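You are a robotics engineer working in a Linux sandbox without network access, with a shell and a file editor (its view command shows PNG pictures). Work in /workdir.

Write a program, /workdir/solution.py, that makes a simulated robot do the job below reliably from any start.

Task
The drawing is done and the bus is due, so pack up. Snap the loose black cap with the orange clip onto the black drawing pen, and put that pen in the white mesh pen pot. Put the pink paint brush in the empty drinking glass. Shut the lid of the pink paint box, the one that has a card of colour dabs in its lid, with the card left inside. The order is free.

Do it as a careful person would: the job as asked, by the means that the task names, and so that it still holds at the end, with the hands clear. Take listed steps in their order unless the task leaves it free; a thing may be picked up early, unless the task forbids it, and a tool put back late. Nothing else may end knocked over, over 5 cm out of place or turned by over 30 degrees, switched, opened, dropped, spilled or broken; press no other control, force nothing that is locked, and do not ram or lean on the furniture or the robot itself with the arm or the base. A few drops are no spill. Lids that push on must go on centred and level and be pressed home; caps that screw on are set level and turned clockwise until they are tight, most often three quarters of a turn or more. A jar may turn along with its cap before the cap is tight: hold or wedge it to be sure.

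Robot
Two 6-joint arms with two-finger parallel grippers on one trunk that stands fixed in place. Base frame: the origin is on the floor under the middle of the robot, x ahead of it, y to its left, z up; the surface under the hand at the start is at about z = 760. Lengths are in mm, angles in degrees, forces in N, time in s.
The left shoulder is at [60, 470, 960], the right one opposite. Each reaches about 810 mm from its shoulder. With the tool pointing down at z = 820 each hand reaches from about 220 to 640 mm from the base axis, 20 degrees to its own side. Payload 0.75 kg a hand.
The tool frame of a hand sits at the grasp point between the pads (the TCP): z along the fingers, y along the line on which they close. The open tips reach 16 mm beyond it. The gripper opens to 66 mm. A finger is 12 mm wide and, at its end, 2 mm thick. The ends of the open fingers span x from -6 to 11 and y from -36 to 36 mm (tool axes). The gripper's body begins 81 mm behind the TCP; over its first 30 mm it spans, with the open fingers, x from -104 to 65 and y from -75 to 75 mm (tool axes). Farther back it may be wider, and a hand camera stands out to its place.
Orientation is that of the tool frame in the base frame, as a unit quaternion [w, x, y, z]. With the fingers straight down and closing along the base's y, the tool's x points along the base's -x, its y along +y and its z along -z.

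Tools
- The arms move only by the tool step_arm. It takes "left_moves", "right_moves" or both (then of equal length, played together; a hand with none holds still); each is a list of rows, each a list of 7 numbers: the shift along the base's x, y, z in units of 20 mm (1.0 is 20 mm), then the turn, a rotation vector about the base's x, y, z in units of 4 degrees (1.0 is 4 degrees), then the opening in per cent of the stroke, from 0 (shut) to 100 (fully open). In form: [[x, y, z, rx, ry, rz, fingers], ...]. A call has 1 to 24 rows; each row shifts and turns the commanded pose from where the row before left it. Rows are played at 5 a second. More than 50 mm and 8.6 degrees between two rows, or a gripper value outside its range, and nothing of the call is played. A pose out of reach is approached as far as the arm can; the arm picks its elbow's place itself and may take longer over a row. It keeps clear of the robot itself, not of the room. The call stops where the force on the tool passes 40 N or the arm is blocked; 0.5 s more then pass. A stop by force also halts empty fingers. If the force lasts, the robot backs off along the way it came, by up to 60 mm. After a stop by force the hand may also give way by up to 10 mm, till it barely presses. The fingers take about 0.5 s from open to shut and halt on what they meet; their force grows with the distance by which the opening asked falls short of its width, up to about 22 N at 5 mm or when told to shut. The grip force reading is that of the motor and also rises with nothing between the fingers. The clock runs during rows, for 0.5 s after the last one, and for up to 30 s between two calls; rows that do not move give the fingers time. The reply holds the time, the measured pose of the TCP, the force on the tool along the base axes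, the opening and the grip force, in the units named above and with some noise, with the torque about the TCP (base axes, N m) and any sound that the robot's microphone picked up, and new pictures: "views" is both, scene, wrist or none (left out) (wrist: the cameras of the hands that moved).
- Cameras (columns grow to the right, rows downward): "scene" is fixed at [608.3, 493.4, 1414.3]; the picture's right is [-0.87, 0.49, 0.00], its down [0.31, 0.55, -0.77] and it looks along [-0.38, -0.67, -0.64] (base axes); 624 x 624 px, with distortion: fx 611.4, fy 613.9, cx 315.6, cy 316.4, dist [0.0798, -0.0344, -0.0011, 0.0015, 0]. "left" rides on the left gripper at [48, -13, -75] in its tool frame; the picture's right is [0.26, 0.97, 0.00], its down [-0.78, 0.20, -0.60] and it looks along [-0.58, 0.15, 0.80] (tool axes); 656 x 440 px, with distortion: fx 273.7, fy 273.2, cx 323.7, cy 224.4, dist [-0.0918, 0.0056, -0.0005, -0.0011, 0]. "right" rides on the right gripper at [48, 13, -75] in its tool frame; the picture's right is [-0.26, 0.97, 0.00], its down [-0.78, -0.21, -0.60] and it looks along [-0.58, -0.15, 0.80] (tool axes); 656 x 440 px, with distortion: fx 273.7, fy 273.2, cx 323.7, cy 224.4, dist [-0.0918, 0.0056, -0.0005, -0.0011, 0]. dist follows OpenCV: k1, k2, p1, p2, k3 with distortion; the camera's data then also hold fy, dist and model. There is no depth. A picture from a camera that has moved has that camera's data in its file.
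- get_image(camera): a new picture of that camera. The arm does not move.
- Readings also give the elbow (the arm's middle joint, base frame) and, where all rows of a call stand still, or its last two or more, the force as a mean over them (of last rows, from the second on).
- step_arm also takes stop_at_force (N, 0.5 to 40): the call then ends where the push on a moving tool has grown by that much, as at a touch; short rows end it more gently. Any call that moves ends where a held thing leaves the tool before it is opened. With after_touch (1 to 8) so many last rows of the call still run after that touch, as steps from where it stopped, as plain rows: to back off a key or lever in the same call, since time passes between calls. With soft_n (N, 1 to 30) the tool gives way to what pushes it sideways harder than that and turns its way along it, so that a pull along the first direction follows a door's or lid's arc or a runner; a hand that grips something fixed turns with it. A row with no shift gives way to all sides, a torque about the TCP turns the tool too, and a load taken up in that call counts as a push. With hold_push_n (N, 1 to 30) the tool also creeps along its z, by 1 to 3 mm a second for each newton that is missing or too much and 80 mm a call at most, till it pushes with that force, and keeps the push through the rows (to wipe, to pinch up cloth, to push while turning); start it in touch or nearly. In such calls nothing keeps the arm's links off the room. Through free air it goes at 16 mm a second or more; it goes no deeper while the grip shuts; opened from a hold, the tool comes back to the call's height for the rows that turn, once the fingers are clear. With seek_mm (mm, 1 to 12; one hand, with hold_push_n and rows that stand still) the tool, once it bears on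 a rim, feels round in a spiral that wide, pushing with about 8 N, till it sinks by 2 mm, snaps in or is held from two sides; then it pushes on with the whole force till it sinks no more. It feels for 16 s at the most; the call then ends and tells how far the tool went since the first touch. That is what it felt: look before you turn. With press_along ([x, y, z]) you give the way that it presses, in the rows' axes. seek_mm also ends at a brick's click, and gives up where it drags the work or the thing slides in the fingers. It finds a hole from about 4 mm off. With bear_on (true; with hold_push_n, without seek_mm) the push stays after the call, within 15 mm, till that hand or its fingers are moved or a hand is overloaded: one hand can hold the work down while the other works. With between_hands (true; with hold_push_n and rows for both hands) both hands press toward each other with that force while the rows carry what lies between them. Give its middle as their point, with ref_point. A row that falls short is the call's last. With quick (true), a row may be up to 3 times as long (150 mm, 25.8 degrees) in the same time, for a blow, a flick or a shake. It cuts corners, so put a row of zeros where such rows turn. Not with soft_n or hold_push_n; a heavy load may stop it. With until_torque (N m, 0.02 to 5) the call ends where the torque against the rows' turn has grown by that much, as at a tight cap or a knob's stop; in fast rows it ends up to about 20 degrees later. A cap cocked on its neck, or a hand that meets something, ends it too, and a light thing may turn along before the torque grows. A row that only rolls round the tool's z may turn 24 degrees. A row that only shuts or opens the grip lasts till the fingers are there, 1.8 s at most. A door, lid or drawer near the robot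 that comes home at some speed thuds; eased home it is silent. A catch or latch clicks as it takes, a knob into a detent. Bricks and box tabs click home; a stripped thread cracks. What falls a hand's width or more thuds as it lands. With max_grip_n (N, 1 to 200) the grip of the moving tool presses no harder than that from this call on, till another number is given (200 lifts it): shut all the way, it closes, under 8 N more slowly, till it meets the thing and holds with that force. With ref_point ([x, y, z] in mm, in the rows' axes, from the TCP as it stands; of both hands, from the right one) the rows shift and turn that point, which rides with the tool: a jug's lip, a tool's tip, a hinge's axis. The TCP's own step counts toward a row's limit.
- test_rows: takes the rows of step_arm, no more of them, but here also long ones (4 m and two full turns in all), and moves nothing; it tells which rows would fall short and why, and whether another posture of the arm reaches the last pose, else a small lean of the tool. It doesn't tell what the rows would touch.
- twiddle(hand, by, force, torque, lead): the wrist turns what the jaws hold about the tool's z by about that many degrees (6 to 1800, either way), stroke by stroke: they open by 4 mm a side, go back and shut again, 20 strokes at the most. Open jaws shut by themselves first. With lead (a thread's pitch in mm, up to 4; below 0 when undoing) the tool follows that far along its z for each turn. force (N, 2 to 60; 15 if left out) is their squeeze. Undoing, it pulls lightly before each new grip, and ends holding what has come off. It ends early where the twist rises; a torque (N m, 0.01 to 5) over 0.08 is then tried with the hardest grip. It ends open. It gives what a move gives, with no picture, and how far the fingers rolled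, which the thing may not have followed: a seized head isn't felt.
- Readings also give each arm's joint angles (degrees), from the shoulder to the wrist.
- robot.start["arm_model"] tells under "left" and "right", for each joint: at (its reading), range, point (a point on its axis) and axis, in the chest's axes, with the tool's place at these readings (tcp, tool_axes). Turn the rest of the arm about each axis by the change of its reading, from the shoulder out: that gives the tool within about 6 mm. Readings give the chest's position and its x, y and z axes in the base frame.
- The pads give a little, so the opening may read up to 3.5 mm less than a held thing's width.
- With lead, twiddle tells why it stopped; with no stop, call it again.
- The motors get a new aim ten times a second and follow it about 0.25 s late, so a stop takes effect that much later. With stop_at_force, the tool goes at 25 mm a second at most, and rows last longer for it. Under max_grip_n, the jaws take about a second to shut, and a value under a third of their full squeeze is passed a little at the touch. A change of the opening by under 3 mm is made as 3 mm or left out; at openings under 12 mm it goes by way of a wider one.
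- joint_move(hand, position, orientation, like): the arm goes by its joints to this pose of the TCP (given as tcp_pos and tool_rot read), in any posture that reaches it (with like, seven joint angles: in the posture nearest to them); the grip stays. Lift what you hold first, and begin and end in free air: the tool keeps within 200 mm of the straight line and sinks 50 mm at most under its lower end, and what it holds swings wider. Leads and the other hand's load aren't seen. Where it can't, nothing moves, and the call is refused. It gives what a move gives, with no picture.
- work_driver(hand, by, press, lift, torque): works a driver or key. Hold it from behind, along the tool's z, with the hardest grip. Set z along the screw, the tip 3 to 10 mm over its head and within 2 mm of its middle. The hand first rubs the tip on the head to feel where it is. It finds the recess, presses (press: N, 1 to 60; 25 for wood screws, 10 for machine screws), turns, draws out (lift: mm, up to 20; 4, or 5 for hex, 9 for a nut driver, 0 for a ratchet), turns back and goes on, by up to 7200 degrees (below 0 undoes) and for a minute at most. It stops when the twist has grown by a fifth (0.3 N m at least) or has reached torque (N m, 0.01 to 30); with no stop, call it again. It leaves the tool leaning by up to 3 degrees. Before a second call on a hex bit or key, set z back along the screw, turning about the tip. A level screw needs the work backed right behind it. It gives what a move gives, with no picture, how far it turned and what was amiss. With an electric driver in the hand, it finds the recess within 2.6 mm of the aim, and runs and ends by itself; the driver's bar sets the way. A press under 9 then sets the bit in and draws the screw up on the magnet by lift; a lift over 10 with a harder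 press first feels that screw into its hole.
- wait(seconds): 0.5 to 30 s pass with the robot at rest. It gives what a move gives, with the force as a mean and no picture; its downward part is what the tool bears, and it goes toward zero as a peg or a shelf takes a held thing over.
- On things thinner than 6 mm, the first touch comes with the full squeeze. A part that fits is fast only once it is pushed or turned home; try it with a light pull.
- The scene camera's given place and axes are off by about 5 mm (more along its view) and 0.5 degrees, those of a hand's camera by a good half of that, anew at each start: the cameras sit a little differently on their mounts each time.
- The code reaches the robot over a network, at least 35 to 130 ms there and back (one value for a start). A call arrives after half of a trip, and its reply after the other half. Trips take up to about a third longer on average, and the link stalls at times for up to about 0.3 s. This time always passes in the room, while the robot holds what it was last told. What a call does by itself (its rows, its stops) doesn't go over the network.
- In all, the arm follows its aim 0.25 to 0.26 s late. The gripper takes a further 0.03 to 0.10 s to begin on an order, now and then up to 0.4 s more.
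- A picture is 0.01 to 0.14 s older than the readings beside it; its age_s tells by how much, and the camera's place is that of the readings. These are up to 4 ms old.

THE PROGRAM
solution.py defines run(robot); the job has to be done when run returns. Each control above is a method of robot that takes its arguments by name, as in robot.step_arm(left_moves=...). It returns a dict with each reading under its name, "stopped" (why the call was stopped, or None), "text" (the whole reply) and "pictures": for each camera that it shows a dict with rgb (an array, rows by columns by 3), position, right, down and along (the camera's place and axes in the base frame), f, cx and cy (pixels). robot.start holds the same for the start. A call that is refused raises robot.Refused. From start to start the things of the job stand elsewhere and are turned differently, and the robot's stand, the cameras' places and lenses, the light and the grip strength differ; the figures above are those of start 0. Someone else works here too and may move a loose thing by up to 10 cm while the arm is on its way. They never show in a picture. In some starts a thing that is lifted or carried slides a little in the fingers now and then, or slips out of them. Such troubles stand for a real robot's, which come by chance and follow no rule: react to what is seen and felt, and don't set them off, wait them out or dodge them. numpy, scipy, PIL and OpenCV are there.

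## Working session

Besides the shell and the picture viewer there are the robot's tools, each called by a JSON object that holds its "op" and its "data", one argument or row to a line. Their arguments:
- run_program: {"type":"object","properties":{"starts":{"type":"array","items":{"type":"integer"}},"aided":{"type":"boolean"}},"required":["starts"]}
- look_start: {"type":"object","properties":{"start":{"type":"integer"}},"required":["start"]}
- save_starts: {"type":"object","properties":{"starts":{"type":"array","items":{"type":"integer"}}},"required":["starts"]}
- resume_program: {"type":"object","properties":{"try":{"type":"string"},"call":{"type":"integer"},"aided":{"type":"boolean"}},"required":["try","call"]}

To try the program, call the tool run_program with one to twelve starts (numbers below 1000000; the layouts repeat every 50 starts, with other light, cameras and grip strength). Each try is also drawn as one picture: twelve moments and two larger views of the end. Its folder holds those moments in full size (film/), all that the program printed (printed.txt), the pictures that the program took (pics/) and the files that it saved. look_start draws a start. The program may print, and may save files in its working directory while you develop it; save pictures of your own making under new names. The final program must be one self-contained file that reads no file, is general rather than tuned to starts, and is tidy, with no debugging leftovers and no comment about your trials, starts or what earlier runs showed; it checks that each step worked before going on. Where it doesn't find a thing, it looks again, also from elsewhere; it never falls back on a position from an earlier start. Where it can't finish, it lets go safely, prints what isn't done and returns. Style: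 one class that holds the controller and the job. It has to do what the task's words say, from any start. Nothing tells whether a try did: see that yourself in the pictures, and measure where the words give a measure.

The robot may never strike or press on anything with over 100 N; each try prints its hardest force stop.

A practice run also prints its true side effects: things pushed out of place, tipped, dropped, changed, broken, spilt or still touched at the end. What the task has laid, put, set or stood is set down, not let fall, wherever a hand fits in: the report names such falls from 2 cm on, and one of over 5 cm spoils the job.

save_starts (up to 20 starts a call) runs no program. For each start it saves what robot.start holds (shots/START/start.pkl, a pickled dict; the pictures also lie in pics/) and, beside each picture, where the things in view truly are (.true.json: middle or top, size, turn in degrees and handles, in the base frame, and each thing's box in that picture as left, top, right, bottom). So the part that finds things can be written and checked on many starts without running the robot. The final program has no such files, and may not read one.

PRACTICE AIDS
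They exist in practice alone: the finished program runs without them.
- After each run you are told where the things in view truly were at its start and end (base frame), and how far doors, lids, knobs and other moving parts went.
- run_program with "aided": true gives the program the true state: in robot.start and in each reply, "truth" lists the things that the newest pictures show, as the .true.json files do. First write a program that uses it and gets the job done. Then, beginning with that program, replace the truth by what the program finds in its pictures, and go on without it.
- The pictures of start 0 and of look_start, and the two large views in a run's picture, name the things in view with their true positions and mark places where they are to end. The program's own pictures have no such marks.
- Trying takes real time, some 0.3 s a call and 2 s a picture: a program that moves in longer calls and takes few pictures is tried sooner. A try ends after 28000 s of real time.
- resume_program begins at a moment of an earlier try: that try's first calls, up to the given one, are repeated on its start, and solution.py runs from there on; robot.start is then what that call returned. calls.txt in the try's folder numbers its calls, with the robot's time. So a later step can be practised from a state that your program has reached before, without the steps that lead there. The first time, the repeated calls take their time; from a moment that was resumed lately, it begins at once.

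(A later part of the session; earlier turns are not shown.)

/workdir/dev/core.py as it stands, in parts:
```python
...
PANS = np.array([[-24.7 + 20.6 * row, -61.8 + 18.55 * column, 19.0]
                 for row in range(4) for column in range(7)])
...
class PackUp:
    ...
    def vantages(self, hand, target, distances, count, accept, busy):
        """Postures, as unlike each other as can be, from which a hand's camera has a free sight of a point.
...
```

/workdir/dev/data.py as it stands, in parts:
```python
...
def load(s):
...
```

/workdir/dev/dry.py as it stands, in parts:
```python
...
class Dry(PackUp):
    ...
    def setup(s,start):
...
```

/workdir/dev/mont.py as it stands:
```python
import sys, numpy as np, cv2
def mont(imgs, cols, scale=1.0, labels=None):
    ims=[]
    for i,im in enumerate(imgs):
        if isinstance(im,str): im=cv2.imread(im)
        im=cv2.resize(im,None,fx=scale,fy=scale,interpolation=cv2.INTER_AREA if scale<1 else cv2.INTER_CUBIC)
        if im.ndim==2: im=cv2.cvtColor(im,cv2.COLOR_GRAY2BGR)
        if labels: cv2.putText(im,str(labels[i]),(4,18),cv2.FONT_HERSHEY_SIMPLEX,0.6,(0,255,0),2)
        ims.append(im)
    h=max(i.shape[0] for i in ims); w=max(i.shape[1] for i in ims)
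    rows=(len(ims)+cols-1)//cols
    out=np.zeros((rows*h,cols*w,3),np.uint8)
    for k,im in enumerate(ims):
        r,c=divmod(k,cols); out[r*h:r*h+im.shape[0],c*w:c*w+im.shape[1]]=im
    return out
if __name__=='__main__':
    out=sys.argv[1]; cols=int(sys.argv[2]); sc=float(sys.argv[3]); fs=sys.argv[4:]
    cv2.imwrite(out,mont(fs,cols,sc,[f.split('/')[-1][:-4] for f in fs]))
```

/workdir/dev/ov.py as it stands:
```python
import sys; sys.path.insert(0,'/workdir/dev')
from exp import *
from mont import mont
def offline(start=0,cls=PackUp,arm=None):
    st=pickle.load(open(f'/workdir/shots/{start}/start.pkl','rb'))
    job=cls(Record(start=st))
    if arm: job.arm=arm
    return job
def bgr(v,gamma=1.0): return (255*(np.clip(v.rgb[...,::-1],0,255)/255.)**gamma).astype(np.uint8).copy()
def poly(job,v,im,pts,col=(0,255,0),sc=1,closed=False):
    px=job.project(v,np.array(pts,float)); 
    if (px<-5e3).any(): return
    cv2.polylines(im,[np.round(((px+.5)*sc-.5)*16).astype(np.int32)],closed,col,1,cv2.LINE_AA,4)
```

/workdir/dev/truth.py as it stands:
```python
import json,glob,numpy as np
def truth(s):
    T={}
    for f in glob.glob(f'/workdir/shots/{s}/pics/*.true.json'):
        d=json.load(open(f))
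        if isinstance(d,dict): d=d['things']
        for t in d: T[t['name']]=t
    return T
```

{"op": "run_program", "data": {
  "starts": [40,41,42,43,44]
}}

```text
start 40: the program ran to its end; ended at 745 s after 333 calls; force stops 0; side effects: none; picture: runs/048_start40/film.png
truly, at the start (base frame, mm): black drawing pen middle [530.0, -103.0, 765.0], turned 0.0 degrees; pen pot middle [610.0, -130.0, 809.0], turned -90.0 degrees; round paint brush middle [375.0, -148.0, 763.0], turned 115.0 degrees; drinking glass middle [566.0, -346.0, 813.0], turned 34.0 degrees; new paint box lid middle [539.0, 80.0, 836.0], turned to 112.7 degrees (shut 0.0, open 185.0); new olive paint pan middle [425.0, 74.0, 775.0], turned -90.0 degrees; new umber paint pan middle [425.0, 92.0, 775.0], turned -90.0 degrees; new sepia paint pan middle [425.0, 55.0, 775.0], turned -90.0 degrees; new sap green paint pan middle [425.0, 111.0, 775.0], turned -90.0 degrees; new slate paint pan middle [425.0, 37.0, 775.0], turned -90.0 degrees; new sienna paint pan middle [425.0, 130.0, 775.0], turned -90.0 degrees; new black paint pan middle [425.0, 18.0, 775.0], turned -90.0 degrees; new turquoise paint pan middle [446.0, 74.0, 775.0], turned -90.0 degrees; new indigo paint pan middle [446.0, 92.0, 775.0], turned -90.0 degrees; new mint green paint pan middle [446.0, 55.0, 775.0], turned -90.0 degrees; new sky blue paint pan middle [446.0, 111.0, 775.0], turned -90.0 degrees
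truly, at the end (base frame, mm): black drawing pen middle [627.0, -139.0, 832.0], turned -76.0 degrees; pen pot middle [610.0, -130.0, 809.0], turned -90.0 degrees; round paint brush middle [570.0, -367.0, 852.0], turned -83.0 degrees; drinking glass middle [566.0, -346.0, 813.0], turned 34.0 degrees; new paint box lid middle [446.0, 82.0, 788.0], turned to -0.0 degrees (shut 0.0, open 185.0); desk lamp plug middle [440.0, -410.0, 772.0], turned -90.0 degrees; desk lamp cord middle [390.0, -532.0, 767.0]
truly, parts that move: new paint box lid turns from 0 (shut) to 185 (open) degrees: 112.7 at the start, -0 to 112.7 on the way, -0 at the end; desk lamp switch slides from 0 (shut) to 2 (open) mm: -0 at the start, -0 to -0 on the way, -0 at the end; pocket journal cover turns from 0 (shut) to 180 (open) degrees: 180 at the start, 180 to 180 on the way, 180 at the end; top sketchbook page turns from 0 (shut) to 178 (open) degrees: -0 at the start, -0 to -0 on the way, -0 at the end; used paint box lid turns from 0 (shut) to 185 (open) degrees: 183.2 at the start, 183.2 to 183.2 on the way, 183.2 at the end

start 41: the program ran to its end; ended at 789 s after 359 calls; force stops 0; side effects: none; picture: runs/048_start41/film.png
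truly, at the start (base frame, mm): black drawing pen middle [530.0, -53.0, 765.0], turned 0.0 degrees; pen pot middle [610.0, -80.0, 809.0], turned -90.0 degrees; round paint brush middle [442.0, -85.0, 763.0], turned -67.0 degrees; drinking glass middle [514.0, -248.0, 813.0], turned 5.0 degrees; new paint box lid middle [539.0, 130.0, 836.0], turned to 112.7 degrees (shut 0.0, open 185.0); new sepia paint pan middle [425.0, 105.0, 775.0], turned -90.0 degrees; new slate paint pan middle [425.0, 87.0, 775.0], turned -90.0 degrees; new olive paint pan middle [425.0, 124.0, 775.0], turned -90.0 degrees; new black paint pan middle [425.0, 68.0, 775.0], turned -90.0 degrees; new umber paint pan middle [425.0, 142.0, 775.0], turned -90.0 degrees; new sap green paint pan middle [425.0, 161.0, 775.0], turned -90.0 degrees; black pen cap middle [440.0, 29.0, 778.0], turned -90.0 degrees; new sienna paint pan middle [425.0, 180.0, 775.0], turned -90.0 degrees; new mint green paint pan middle [446.0, 105.0, 775.0], turned -90.0 degrees; new cobalt paint pan middle [446.0, 87.0, 775.0], turned -90.0 degrees; new turquoise paint pan middle [446.0, 124.0, 775.0], turned -90.0 degrees
truly, at the end (base frame, mm): black drawing pen middle [591.0, -81.0, 833.0], turned -175.0 degrees; pen pot middle [610.0, -80.0, 809.0], turned -90.0 degrees; round paint brush middle [532.0, -237.0, 852.0], turned 38.0 degrees; drinking glass middle [514.0, -248.0, 813.0], turned 5.0 degrees; new paint box lid middle [448.0, 131.0, 788.0], turned to -0.0 degrees (shut 0.0, open 185.0); desk lamp plug middle [440.0, -360.0, 772.0], turned -90.0 degrees; desk lamp cord middle [390.0, -481.0, 767.0]; new paint box middle [448.0, 131.0, 771.0], turned -90.0 degrees
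truly, parts that move: new paint box lid turns from 0 (shut) to 185 (open) degrees: 112.7 at the start, -0 to 112.7 on the way, -0 at the end; desk lamp switch slides from 0 (shut) to 2 (open) mm: -0 at the start, -0 to -0 on the way, -0 at the end; pocket journal cover turns from 0 (shut) to 180 (open) degrees: 180 at the start, 180 to 180 on the way, 180 at the end; top sketchbook page turns from 0 (shut) to 178 (open) degrees: -0 at the start, -0 to -0 on the way, -0 at the end; used paint box lid turns from 0 (shut) to 185 (open) degrees: 183.2 at the start, 183.2 to 183.2 on the way, 183.2 at the end

start 42: the program ran to its end; ended at 495 s after 243 calls; force stops 0; side effects: none; picture: runs/048_start42/film.png
truly, at the start (base frame, mm): black drawing pen middle [530.0, 97.0, 765.0], turned 0.0 degrees; pen pot middle [610.0, 70.0, 809.0], turned -90.0 degrees; round paint brush middle [443.0, -51.0, 763.0], turned 107.0 degrees; drinking glass middle [524.0, -223.0, 813.0], turned -93.0 degrees; new paint box lid middle [539.0, 280.0, 836.0], turned to 112.7 degrees (shut 0.0, open 185.0); colour swatch card middle [537.0, 280.0, 834.0], turned -90.0 degrees; new umber paint pan middle [425.0, 292.0, 775.0], turned -90.0 degrees; new olive paint pan middle [425.0, 274.0, 775.0], turned -90.0 degrees; new sap green paint pan middle [425.0, 311.0, 775.0], turned -90.0 degrees; new indigo paint pan middle [446.0, 292.0, 775.0], turned -90.0 degrees; new turquoise paint pan middle [446.0, 274.0, 775.0], turned -90.0 degrees; new sepia paint pan middle [425.0, 255.0, 775.0], turned -90.0 degrees; new sky blue paint pan middle [446.0, 311.0, 775.0], turned -90.0 degrees; new sienna paint pan middle [425.0, 330.0, 775.0], turned -90.0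 degrees; new mint green paint pan middle [446.0, 255.0, 775.0], turned -90.0 degrees; new teal paint pan middle [446.0, 330.0, 775.0], turned -90.0 degrees
truly, at the end (base frame, mm): black drawing pen middle [530.0, 97.0, 765.0], turned 0.0 degrees; pen pot middle [610.0, 70.0, 809.0], turned -90.0 degrees; round paint brush middle [443.0, -51.0, 763.0], turned 107.0 degrees; drinking glass middle [524.0, -223.0, 813.0], turned -93.0 degrees; new paint box lid middle [539.0, 280.0, 836.0], turned to 112.7 degrees (shut 0.0, open 185.0); desk lamp cord middle [390.0, -332.0, 767.0]; new sap green paint pan middle [425.0, 311.0, 775.0], turned -90.0 degrees; new umber paint pan middle [425.0, 292.0, 775.0], turned -90.0 degrees; new sienna paint pan middle [425.0, 330.0, 775.0], turned -90.0 degrees; new olive paint pan middle [425.0, 274.0, 775.0], turned -90.0 degrees; new sepia paint pan middle [425.0, 255.0, 775.0], turned -90.0 degrees; new slate paint pan middle [425.0, 237.0, 775.0], turned -90.0 degrees; new sky blue paint pan middle [446.0, 311.0, 775.0], turned -90.0 degrees; desk lamp plug middle [440.0, -210.0, 772.0], turned -90.0 degrees; new indigo paint pan middle [446.0, 292.0, 775.0], turned -90.0 degrees; new teal paint pan middle [446.0, 330.0, 775.0], turned -90.0 degrees
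truly, parts that move: new paint box lid turns from 0 (shut) to 185 (open) degrees: 112.7 at the start, 112.7 to 112.7 on the way, 112.7 at the end
Trouble: too few good views of the paint pans
Trouble: too few good views of the paint pans
Trouble: too few good views of the paint pans
Trouble: too few good views of the paint pans
Trouble: too few good views of the paint pans
Not done: the whole job

start 43: the program ran to its end; ended at 762 s after 356 calls; force stops 0; side effects: none; picture: runs/048_start43/film.png
truly, at the start (base frame, mm): black drawing pen middle [480.0, -103.0, 765.0], turned 0.0 degrees; pen pot middle [542.0, -201.0, 809.0], turned 95.0 degrees; round paint brush middle [398.0, -250.0, 763.0], turned 115.0 degrees; drinking glass middle [518.0, -337.0, 813.0], turned -39.0 degrees; new paint box lid middle [489.0, 80.0, 836.0], turned to 112.7 degrees (shut 0.0, open 185.0); new sepia paint pan middle [375.0, 55.0, 775.0], turned -90.0 degrees; new olive paint pan middle [375.0, 74.0, 775.0], turned -90.0 degrees; new slate paint pan middle [375.0, 37.0, 775.0], turned -90.0 degrees; new umber paint pan middle [375.0, 92.0, 775.0], turned -90.0 degrees; new black paint pan middle [375.0, 18.0, 775.0], turned -90.0 degrees; new sap green paint pan middle [375.0, 111.0, 775.0], turned -90.0 degrees; colour swatch card middle [487.0, 80.0, 834.0], turned -90.0 degrees; new mint green paint pan middle [396.0, 55.0, 775.0], turned -90.0 degrees; new turquoise paint pan middle [396.0, 74.0, 775.0], turned -90.0 degrees; new sienna paint pan middle [375.0, 130.0, 775.0], turned -90.0 degrees; new cobalt paint pan middle [396.0, 37.0, 775.0], turned -90.0 degrees
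truly, at the end (base frame, mm): black drawing pen middle [556.0, -217.0, 834.0], turned 176.0 degrees; pen pot middle [542.0, -201.0, 809.0], turned 95.0 degrees; round paint brush middle [506.0, -319.0, 852.0], turned 136.0 degrees; drinking glass middle [518.0, -337.0, 813.0], turned -39.0 degrees; new paint box lid middle [398.0, 81.0, 788.0], turned to -0.0 degrees (shut 0.0, open 185.0); lime slice middle [418.0, 376.0, 898.0], turned -90.0 degrees; rosemary sprig middle [438.0, 444.0, 884.0], turned -91.0 degrees; glass water jug middle [459.0, 447.0, 873.0], turned -90.0 degrees; desk lamp plug middle [390.0, -410.0, 772.0], turned -90.0 degrees; desk lamp cord middle [340.0, -532.0, 767.0]; new paint box middle [399.0, 81.0, 771.0], turned -90.0 degrees; black pen cap middle [541.0, -205.0, 783.0], turned -15.0 degrees
truly, parts that move: new paint box lid turns from 0 (shut) to 185 (open) degrees: 112.7 at the start, -0 to 112.7 on the way, -0 at the end; desk lamp switch slides from 0 (shut) to 2 (open) mm: -0 at the start, -0 to -0 on the way, -0 at the end; pocket journal cover turns from 0 (shut) to 180 (open) degrees: 180 at the start, 180 to 180 on the way, 180 at the end; top sketchbook page turns from 0 (shut) to 178 (open) degrees: -0 at the start, -0 to -0 on the way, -0 at the end; used paint box lid turns from 0 (shut) to 185 (open) degrees: 183.2 at the start, 183.2 to 183.2 on the way, 183.2 at the end

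start 44: the program ran to its end; ended at 793 s after 344 calls; force stops 0; side effects: none; picture: runs/048_start44/film.png
truly, at the start (base frame, mm): black drawing pen middle [480.0, -53.0, 765.0], turned 0.0 degrees; pen pot middle [560.0, -80.0, 809.0], turned -90.0 degrees; round paint brush middle [404.0, -183.0, 763.0], turned 77.0 degrees; drinking glass middle [491.0, -355.0, 813.0], turned -134.0 degrees; new paint box lid middle [489.0, 130.0, 836.0], turned to 112.7 degrees (shut 0.0, open 185.0); desk lamp plug middle [390.0, -360.0, 772.0], turned -90.0 degrees; new sepia paint pan middle [375.0, 105.0, 775.0], turned -90.0 degrees; new olive paint pan middle [375.0, 124.0, 775.0], turned -90.0 degrees; new slate paint pan middle [375.0, 87.0, 775.0], turned -90.0 degrees; new umber paint pan middle [375.0, 142.0, 775.0], turned -90.0 degrees; new black paint pan middle [375.0, 68.0, 775.0], turned -90.0 degrees; colour swatch card middle [487.0, 130.0, 834.0], turned -90.0 degrees; new sap green paint pan middle [375.0, 161.0, 775.0], turned -90.0 degrees; new mint green paint pan middle [396.0, 105.0, 775.0], turned -90.0 degrees; new turquoise paint pan middle [396.0, 124.0, 775.0], turned -90.0 degrees; new cobalt paint pan middle [396.0, 87.0, 775.0], turned -90.0 degrees
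truly, at the end (base frame, mm): black drawing pen middle [577.0, -82.0, 831.0], turned 179.0 degrees; pen pot middle [560.0, -81.0, 809.0], turned -90.0 degrees; round paint brush middle [494.0, -376.0, 852.0], turned -75.0 degrees; drinking glass middle [491.0, -355.0, 813.0], turned -134.0 degrees; new paint box lid middle [398.0, 132.0, 788.0], turned to -0.0 degrees (shut 0.0, open 185.0); desk lamp plug middle [390.0, -360.0, 772.0], turned -90.0 degrees; desk lamp cord middle [340.0, -482.0, 767.0]; new paint box middle [398.0, 132.0, 771.0], turned -90.0 degrees
truly, parts that move: new paint box lid turns from 0 (shut) to 185 (open) degrees: 112.7 at the start, -0 to 112.7 on the way, -0 at the end; desk lamp switch slides from 0 (shut) to 2 (open) mm: -0 at the start, -0 to -0 on the way, -0 at the end; pocket journal cover turns from 0 (shut) to 180 (open) degrees: 180 at the start, 180 to 180 on the way, 180 at the end; top sketchbook page turns from 0 (shut) to 178 (open) degrees: -0 at the start, -0 to -0 on the way, -0 at the end; used paint box lid turns from 0 (shut) to 185 (open) degrees: 183.2 at the start, 183.2 to 183.2 on the way, 183.2 at the end
```

```bash
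cd /workdir; ls runs/048_start42/pics | grep png | tr '\n' ' '; cd runs/048_start42/pics; python3 ../../../dev/mont.py /workdir/view/a.png 4 0.6 $(ls *.png | grep -v '^000' | head -20)
```

```text
000_left.png 000_right.png 000_scene.png 005_left.png 009_left.png 013_left.png 016_left.png 020_left.png 025_left.png 029_left.png 034_left.png 038_left.png 042_left.png 048_right.png 052_right.png 055_right.png 059_right.png 065_right.png 071_left.png 075_left.png 080_left.png 085_left.png 089_left.png 094_left.png 099_left.png 104_left.png 109_left.png 112_left.png 117_right.png 121_right.png 126_left.png 129_left.png 132_left.png 136_left.png 139_left.png 142_left.png 146_left.png 149_left.png 152_left.png 156_left.png 161_right.png 164_right.png 167_right.png 172_right.png 175_right.png 181_left.png 184_left.png 187_left.png 191_left.png 194_left.png 198_left.png 201_left.png 205_left.png 208_left.png 213_left.png 217_right.png 221_right.png 224_right.png 228_right.png 232_right.png 237_left.png 240_left.png 244_left.png 247_left.png 250_left.png 253_left.png 257_left.png 260_left.png 264_left.png 269_left.png 273_right.png 276_right.png 281_right.png 284_right.png 
```

View /workdir/view/a.png

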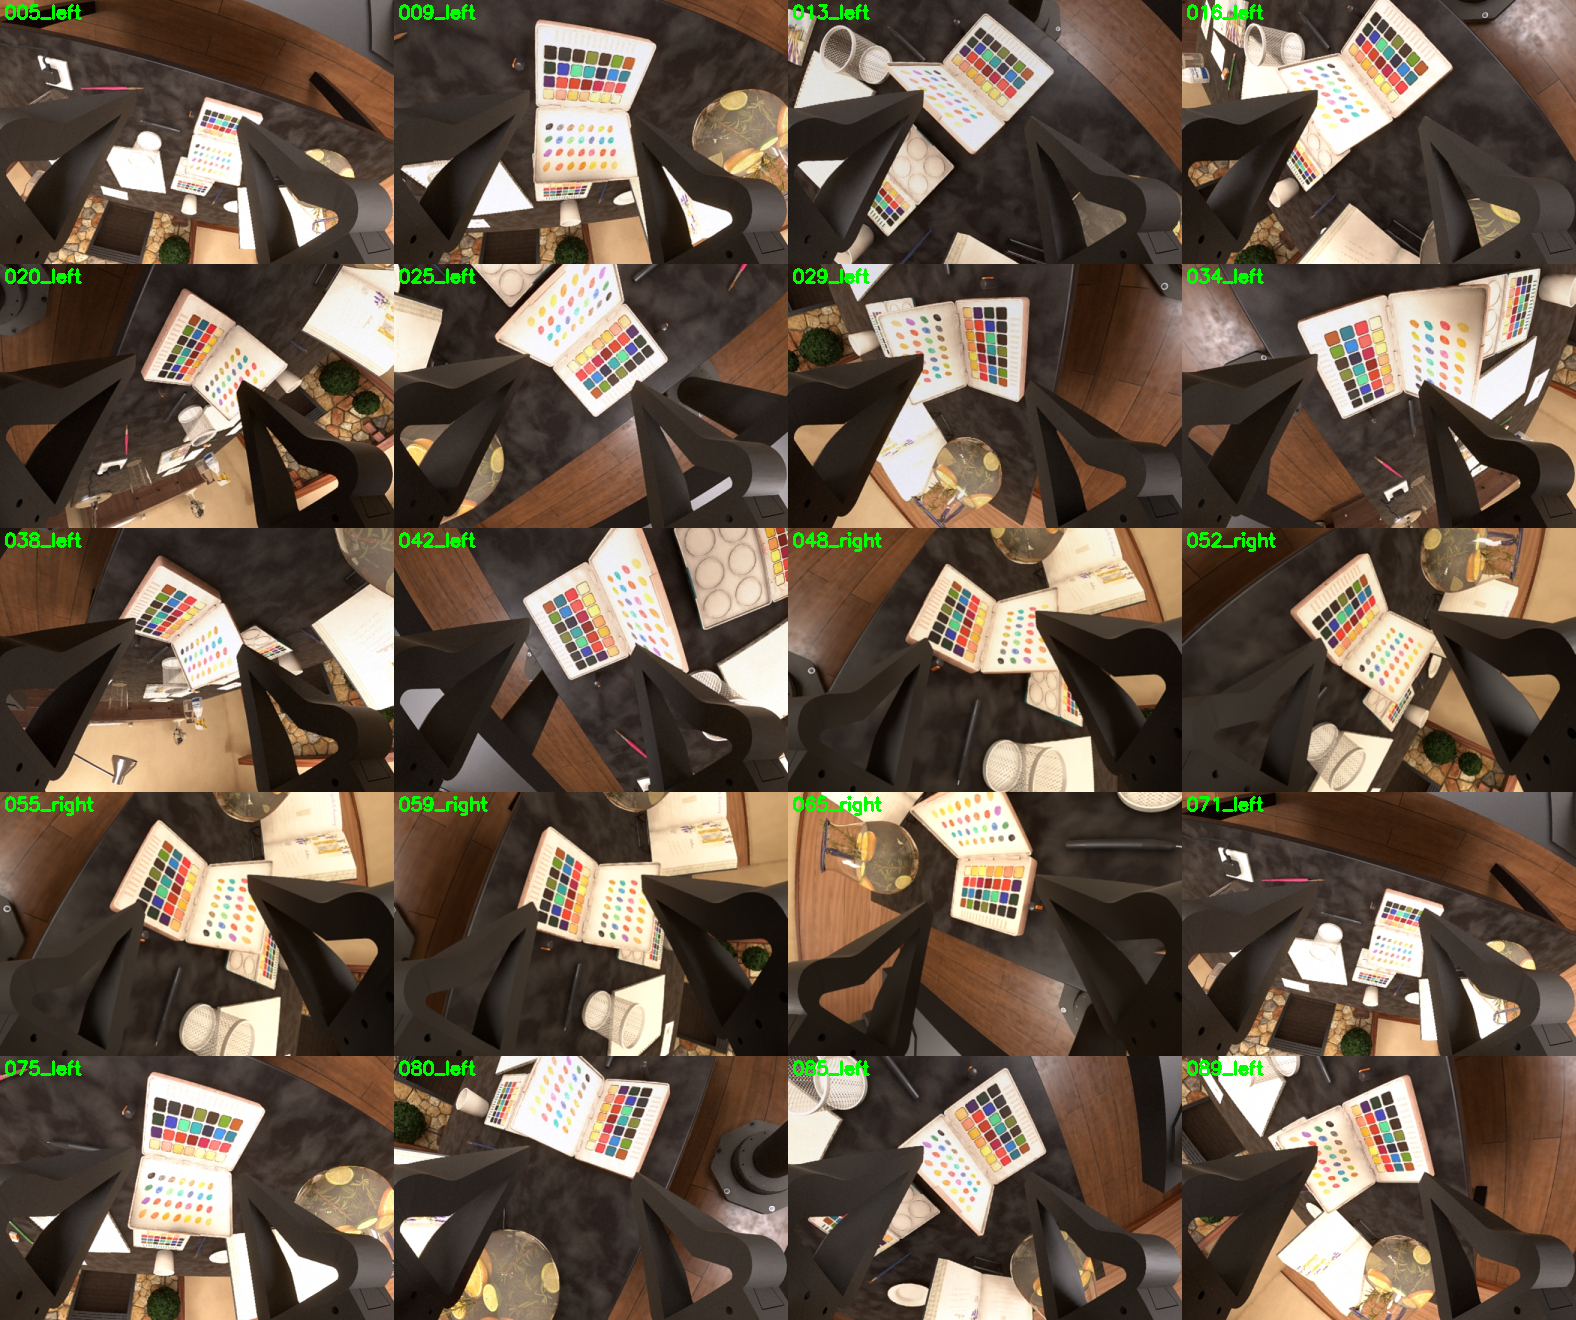

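```bash
cd /workdir/dev; export OMP_NUM_THREADS=1; cat > t28.py <<'E'
from dry import *
for k in (16,28):
  for off in ([0,0,0],[15,15,0],[30,30,0]):
    job=offline(k,Dry).setup(k); job.rods={}; job.vessels={}; job.box.place=job.box.place+off; job.lane.left+=off[1]; job.lane.right+=off[1]
    out=[]
    for d in ((190,320),(280,400),(360,480)):
        t0=time.process_time(); v=job.vantages('right',job.box.place+PANS.mean(0),d,9,lambda s:s[2]<-.6 and s[0]>-.15,None)
        out.append('%s: %d spread %s %.1fs'%(d,len(v),np.round(np.std(v,axis=0)) if v else '',time.process_time()-t0))
    print(k,off,job.arm['right'].shoulder.round(),*out,sep=' | ')
E
python3 t28.py; grep -c . /dev/null; python3 - <<'E'
import pickle,glob,numpy as np
S=[]
for k in range(30):
    d=pickle.load(open('/workdir/shots/%d/start.pkl'%k,'rb')); m=d['arm_model']['right']; S.append(np.array(m['point'][1])+d['chest position'])
print(np.min(S,0),np.max(S,0))
E
```

```text
16 | [0, 0, 0] | [  60. -470.  960.] | (190, 320): 9 spread [ 8.  5. 10. 32. 11. 83.] 0.6s | (280, 400): 9 spread [ 15.   7.  11.  51.  12. 101.] 0.5s | (360, 480): 9 spread [16. 10. 17. 43. 16. 90.] 0.3s
16 | [15, 15, 0] | [  60. -470.  960.] | (190, 320): 9 spread [ 4.  3.  7. 26.  7. 88.] 0.5s | (280, 400): 9 spread [ 15.   7.  12.  49.  11. 103.] 0.6s | (360, 480): 9 spread [ 16.  10.  15.  45.   9. 102.] 0.3s
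16 | [30, 30, 0] | [  60. -470.  960.] | (190, 320): 4 spread [ 3.  2.  5. 24.  2. 84.] 0.5s | (280, 400): 9 spread [ 12.   4.   9.  38.  11. 101.] 0.6s | (360, 480): 9 spread [15.  9. 15. 53. 12. 95.] 0.4s
28 | [0, 0, 0] | [  60. -470.  960.] | (190, 320): 9 spread [ 8.  5. 10. 32. 11. 84.] 0.6s | (280, 400): 9 spread [ 15.   7.  11.  51.  12. 101.] 0.5s | (360, 480): 9 spread [16. 10. 17. 43. 16. 90.] 0.3s
28 | [15, 15, 0] | [  60. -470.  960.] | (190, 320): 9 spread [ 4.  3.  7. 26.  7. 88.] 0.6s | (280, 400): 9 spread [ 15.   7.  12.  49.  11. 103.] 0.6s | (360, 480): 9 spread [ 16.  10.  15.  45.   9. 102.] 0.3s
28 | [30, 30, 0] | [  60. -470.  960.] | (190, 320): 4 spread [ 3.  2.  5. 24.  2. 84.] 0.5s | (280, 400): 9 spread [ 12.   4.   9.  38.  11. 101.] 0.6s | (360, 480): 9 spread [14. 10. 17. 51. 13. 95.] 0.4s
0
[  59.9 -470.2  959.8] [  60.1 -469.8  960.3]
```

```bash
cd /workdir; ls dev dev/parts; wc -l dev/parts/*.py; grep -n "def " dev/core.py | head -200
```

```text
dev:
__pycache__
b2.py
bench.py
build.sh
cal2.py
cal3.py
cal4.py
cal5.py
cal_004_start0.pkl
cal_004_start4.pkl
capx.py
core.py
crop.py
data.py
dry.py
ed.py
ends.py
exp.py
faulty.py
faulty2.py
fit.py
fr.py
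fr2.py
harness_faulty.py
lg.sh
mont.py
ov.py
parts
parts_ctx4_backup
parts_v10
parts_v7
parts_v8
parts_v9
pnp.py
show.py
sub.py
t1.py
t10.py
t11.py
t12.py
t13.py
t14.py
t15.py
t16.py
t17.py
t18.py
t19.py
t2.py
t20.py
t21.py
t22.py
t23.py
t24.py
t25.py
t26.py
t27.py
t28.py
t3.py
t4.py
t5.py
t6.py
t7.py
t8.py
t9.py
trial.py
truth.py
xb.py

dev/parts:
00_head.py
10_arm.py
20_move.py
30_cam.py
40_box.py
50_find.py
60_hand.py
70_job.py
   149 dev/parts/00_head.py
   248 dev/parts/10_arm.py
   305 dev/parts/20_move.py
   171 dev/parts/30_cam.py
   185 dev/parts/40_box.py
   372 dev/parts/50_find.py
   222 dev/parts/60_hand.py
   278 dev/parts/70_job.py
  1930 total
106:def unit(vector):
110:def turn(axis, angle):
118:def rotation(vector):
122:def rotation_vector(matrix):
126:def heading(angle):
131:def bearing(vector):
135:def angle_between(a, b):
139:def frame(z, x):
146:def blur(image, sigma):
153:    def __init__(self, robot):
172:    def describe_arm(self, hand):
200:    def chain(self, hand, q, stand=None):
213:    def forward(self, hand, q):
216:    def nominal(self, hand, q):
220:    def jacobian(self, hand, q):
224:    def inverse(self, hand, tcp, axes):
238:    def joint_margin(self, hand, q):
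246:    def read_pose(self, hand):
250:    def motor_joints(self, hand):
260:    def note(self, reply):
266:    def joints(self, hand):
269:    def pose(self, hand):
272:    def held(self, hand):
279:    def as_load(rod, tcp, axes):
286:    def carrying(load, end, axis, closing):
292:    def middle(rod):
298:    def hand_spheres(opening):
304:    def rod_spheres(rod):
310:    def rod_distance(rod, points):
315:    def spheres(self, hand, q, opening=None, loaded=True):
328:    def room_gaps(self, spheres, ignore=()):
333:        def block(local, half):
359:    def berth(self, spheres):
366:    def gaps(self, hand, q, opening=None, ignore=()):
384:    def sphere_gap(a, b):
389:    def other(hand):
393:    def lid_frame(box, angle):
400:    def slack(self, hand, q):
408:    def lead(self, hand, q, way):
413:    def neutral(self, hand):
417:    def rows(self, hand, aims):
424:    def command(self, aims):
441:    def check_loads(self):
446:    def write_off(self, hand):
462:    def follow(self, hand, path):
481:    def row_count(self, hand, start, end, shift, twist):
487:    def sweep(self, hand, start, end):
500:    def line(self, hand, start, end, step=10.0):
510:    def settle(self, hand, goal, tolerance=1.0, point=TIP * Z):
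544:    def glide(self, hand, tcp, axes=None, step=10.0, tolerance=None):
555:    def route(self, hand, goal, roundabout=False):
560:        def room(q):
564:        def shortfall(q):
573:        def raised(q, lift):
578:        def detour(scatter):
605:    def travel(self, hand, goal, tolerance=None):
615:    def press(self, forces):
626:    def relax(self, *hands):
639:    def grip(self, hand, opening):
646:    def park(self, hand):
653:    def make_way(self, hand, point):
659:        def rate(x, y, z, yaw):
675:    def best_of(self, rate, low, high, count=1200):
690:    def ease(self, hand, poses, opening=None, ignore=(), needed=3):
705:    def look(self, hand, shown=None):
718:    def hand_camera(self, hand, reading):
725:    def vantages(self, hand, target, distances, count, accept, busy):
769:    def look_at(self, hand, target, distances, count, accept, shown=None, busy=None):
784:    def watch_over(self, plan, target, nearest, accept):
794:    def project(view, points, camera=None):
808:    def rays(view, pixels):
815:    def unproject(self, view, pixels, height):
820:    def cover(self, view, mask, points):
827:    def free_sight(self, view, shown=None):
849:    def features(rgb, mask):
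862:    def sample(self, view, image, points):
869:    def level_grid(low, high, height, step):
876:    def pan_template(self, yaw, step):
887:    def pan_candidates(self, view, low, high, yaws):
913:    def pan_pixels(self, view, box):
933:            def moved(change):
942:    def sight_pans(self, view, turned=9):
950:    def box_pose(self, sighting):
958:    def check_box(self, views):
970:    def lid_opening(self, view, box, camera=None):
983:    def find_box(self):
999:    def mark_lane(self, sighting):
1004:    def fit_calibration(self, sightings):
1009:        def misses(values):
1017:        def residuals(values):
1025:    def calibrate(self):
1045:    def survey(self):
1061:    def from_above(self, views, low, high, height, step):
1071:    def work_area(self):
1074:    def locate_vessel(self, name, views, low, high, glance=False):
1095:        def round_rim(image, kernel):
1110:    def vessel_moved(self, name, views):
1121:    def alarm(self, name, seems_moved):
1126:    def rod_evidence(self, name, views, ends, axes):
1172:    def rod_scores(self, name, views, ends, axes, expected=False):
1178:    def narrow_down(self, scores, start, spread):
1188:    def fit_rod(self, name, views, poses, start, spread, expected=False):
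1190:        def scores(values):
1197:    def locate_rod(self, name, views, low, high):
1205:            def poses(values):
1227:    def without_hidden(self, view):
1243:    def mark_spots(self, name, views, low, high, height):
1261:    def close_views(self, point, facing=np.zeros(3)):
1273:    def find_vessel(self, name, guess=None):
1299:    def check_vessels(self, views):
1305:    def guesses(self, name):
1315:    def clip_side(rod):
1319:    def find_rod(self, name):
1342:    def rod_moved(self, rod, view):
1344:        def poses(values):
1350:    def streak_in(self, vessel_name, views):
1356:        def scores(values):
1375:    def fit_load(self, hand, views):
1381:        def poses(values):
1388:        def scores(values):
1409:    def measure_load(self, hand, views):
1421:    def inspect(self, hand, target):
1434:    def grasp_load(name, grasps, choice, along, slant):
1442:    def off_the_table(tcp, axes):
1448:    def holder_of(self, name):
1451:    def plan_pick(self, hand, rod, grasps):
1457:        def rate(choice, along, slant, roll, flip):
1475:    def pick(self, rod, plan):
1503:    def take_hold(self, hand, rod):
1513:    def let_go(self, hand, passed_on=False):
1526:    def back_off(self, hand):
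1530:    def set_down(self, hand):
1535:        def rate(x, y, yaw, tilt, spin):
1561:    def plan_meeting(self, holder, held, second_load, capping):
1571:        def rate(x, y, z, yaw, tilt, spin, twist, *grasp):
1602:    def hand_over(self, giver, grasps):
1627:    def fetch(self, name, grasps):
1655:    def take_stock(self):
1669:    def shut_lid(self):
1674:        def arc(tilt, lean, along, count):
1680:        def rate(tilt, lean, along):
1711:    def cap_pen(self):
1747:    def push_cap_on(self, hand, closing):
1762:    def cap_mouth(self, hand):
1767:    def work_cap_over(self, hand, closing):
1774:        def pose_at(depth, aside):
1799:    def capped(part):
1806:    def plan_stow(self, hand, load, name, like=None):
1816:        def rate(yaw, lean, spin):
1840:    def stow(self, name, vessel_name):
1856:    def stands_in(self, name, vessel_name, views):
1860:    def lower_into(self, hand, name):
1891:    def empty_hands(self):
1896:    def attempt(self, step, *things):
1910:    def achieve(self, title, step, *things):
1919:    def work(self):
1929:def run(robot):
```

```bash
cd /workdir; sed -n 1,150p dev/core.py
```

```text
"""Packs up after drawing: caps the pen and puts it in the pen pot, stands the
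paint brush in the glass and shuts the paint box.

Lengths are in mm and angles in degrees, in the robot's base frame.
"""
import collections
import contextlib
import itertools
from types import SimpleNamespace as Record

import cv2
import numpy as np
from scipy.optimize import least_squares
from scipy.spatial.transform import Rotation

HANDS = ("left", "right")
X, Y, Z = np.eye(3)
TABLE = 760.0
PLATFORM = np.array([190.0, 700.0, 850.0])  # half sizes of the robot's own stand, with a margin
MOVED_BY = 100.0  # how far someone may move a thing
VESSEL_ROOM = 105.0  # kept clear above the table until the pot and the glass are found
CLUTTER_HEIGHT = 250.0  # kept clear above the table on either side of the work

# Each joint's give (degrees per N m of weight) and friction (degrees, and per N m).
JOINT_GIVE = np.array([0, 0.183, 0.105, 0.49, 0.17, 0])
JOINT_FRICTION = np.array([0.15, 0.53, 0.42, 0.17, 0.22, 0.18])
JOINT_LOAD_FRICTION = np.array([0, 0.086, 0, 0, 0, 0])

# The gripper: full opening, how far the tips reach past the TCP, and spheres
# (x, y, z, radius in tool axes) round one finger (y from its pad) and the body.
STROKE = 66.0
TIP = 16.0
FINGER = np.array([[2, 0, 10, 6], [2, 2, 0, 10], [1, 5, -16, 14], [0, 9, -34, 19],
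                   [0, 14, -56, 25]], float)
BODY = np.array([[x, y, -95, 16] for x in (-12, 12) for y in (-62, -31, 0, 31, 62)]
                + [[48, -13, -77, 15], [48, 13, -77, 15], [-75, 0, -118, 37],
                   [-5, 0, -130, 42], [0, 0, -190, 44]], float)
PICK_OPENING = 24.0
RETREAT = 40.0
PAD = np.array([2.3, 0.0, 7.0])  # where a thing is best held
# A finger's outline as cameras see it: z, least and greatest x, and thickness.
FINGER_OUTLINE = ((TIP + 1.5, -5.5, 10.5, 6), (-25, -19, 20, 25), (-45, -26, 26, 42), (-70, -26, 26, 44))

# The paint box, in its own frame: origin on the table under the middle of the
# body, x towards the hinge.
BOX_HALF = np.array([60.0, 80.0])
BOX_HEIGHT = 22.0
LID_LENGTH = 121.0
LID_THICK = 12.0
PANS = np.array([[-24.7 + 20.6 * row, -61.8 + 18.55 * column, 19.0]
                 for row in range(4) for column in range(7)])
PAN_COLOURS = np.array([list(bytes.fromhex(colour)) for colour in """
    2a201d 312c2c 36241d 69692d 3d2a20 5d7c1f 974721
    2a3226 333790 4db678 2b8788 2d2737 2d6aac 2a616f
    42234a de321f ae351e 76201a 9d223c f43c2b e4282e
    f09b42 ee7046 d8941e f1832d eccf37 f2b32d ebc488""".split()], float)
DABS = np.array([[-33.5 - 20.3 * row, -61.0 + 17.1 * column, 4.5]  # in the lid's frame
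                 for row in range(4) for column in range(7)])

# The pot and the glass: outer size, the rim's circle and half width, and the floor's height and radius.
VESSELS = {"pot": Record(radius=41.0, height=98.0, rim=39.0, rim_height=95.0, band=2.5, floor=3.0,
                         foot=36.0),
           "glass": Record(radius=38.0, height=105.0, rim=35.0, rim_height=102.5, band=1.5, floor=10.0,
                           foot=25.0)}

# The slim things, each measured from one end: the pen from its nib, the cap from
# its mouth, the capped pen from the cap's top and the brush from the handle's tip.
# Each has radii along it, blunt ends, a mark (colour, from, to, off the axis), how
# telling that mark is, and the score from which a sighting of it counts.
TONE, GLINT, ORANGE, PINK, BLACK, SEEN = range(6)
RODS = {
    "pen": Record(length=127.0, radius=5.0, ends=[1], mark=(GLINT, 2.5, 7.5, 0), telling=5, sure=0.21,
                  profile=([9, 15, 26, 28, 45, 126], [1.7, 3.8, 3.9, 4.6, 4.9, 4.9])),
    "cap": Record(length=37.0, radius=5.7, ends=[0, 1], mark=(ORANGE, 14, 32, 6.8), telling=5, sure=0.235,
                  profile=([2, 34], [5.5, 5.5])),
    "capped pen": Record(length=136.5, radius=5.5, ends=[0, 1], mark=(ORANGE, 5, 23, 6.8), telling=5, sure=0.24,
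                         profile=([3, 37, 38, 135], [5.5, 5.5, 4.7, 4.9])),
    "brush": Record(length=190.0, radius=3.8, ends=[0], mark=(PINK, 3, 141, 0), telling=60, sure=0.45,
                    profile=([2, 120, 144, 180], [1.9, 4.0, 3.1, 2.4]))}
CAP_DEPTH = 27.5  # how far the nib goes into the cap

# The ways to hold each: how far along it, and the angle between it and the
# fingers, which is positive where its first end is on the camera's side.
GRASPS = {"pen": [((52, 58), (66, 88))],
          "cap": [((23, 24), (135, 165)), ((23, 24), (80, 135))],
          "capped pen": [((112, 120), (112, 150)), ((112, 120), (-112, -150)),
                         ((16, 24), (30, 68)), ((16, 24), (-30, -68))],
          "brush": [((118, 138), (85, 130)), ((118, 138), (-85, -130))]}
# The same for a hand that takes a thing only to pass it on.
PASSING_GRASPS = {"pen": [((98, 108), (80, 125)), ((98, 108), (-80, -125))],
                  "capped pen": [((60, 76), (60, 120)), ((60, 76), (-60, -120))],
                  "brush": [((55, 70), (55, 100)), ((55, 70), (-55, -100))]}
# The same where a thing is hemmed in, to bring it into the open.
ANY_GRASPS = {name: [(alongs, (40, 160)), (alongs, (-40, -160))] for name, alongs in
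              (("pen", (30, 118)), ("cap", (12, 30)), ("capped pen", (45, 128)), ("brush", (55, 160)))}


class Trouble(Exception):
    """A step did not work out."""


class Slip(Trouble):
    """A hand has lost what it held."""


def unit(vector):
    return vector / np.linalg.norm(vector)


def turn(axis, angle):
    """The rotation by an angle about a unit axis."""
    x, y, z = axis
    cross = np.array([[0, -z, y], [z, 0, -x], [-y, x, 0]])
    angle = np.radians(angle)
    return np.eye(3) + np.sin(angle) * cross + (1 - np.cos(angle)) * cross @ cross


def rotation(vector):
    return Rotation.from_rotvec(vector, degrees=True).as_matrix()


def rotation_vector(matrix):
    return Rotation.from_matrix(matrix).as_rotvec(degrees=True)


def heading(angle):
    """The level unit vector that points so many degrees left of ahead."""
    return turn(Z, angle)[:, 0]


def bearing(vector):
    return np.degrees(np.arctan2(vector[1], vector[0]))


def angle_between(a, b):
    return np.degrees(np.arccos(np.clip(unit(a) @ unit(b), -1, 1)))


def frame(z, x):
    """Axes with this z and an x as near as can be to the one given."""
    z = unit(z)
    x = unit(x - z * (x @ z))
    return np.column_stack([x, np.cross(z, x), z])


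def blur(image, sigma):
    return cv2.GaussianBlur(np.asarray(image, np.float32), (0, 0), sigma)


class PackUp:
```

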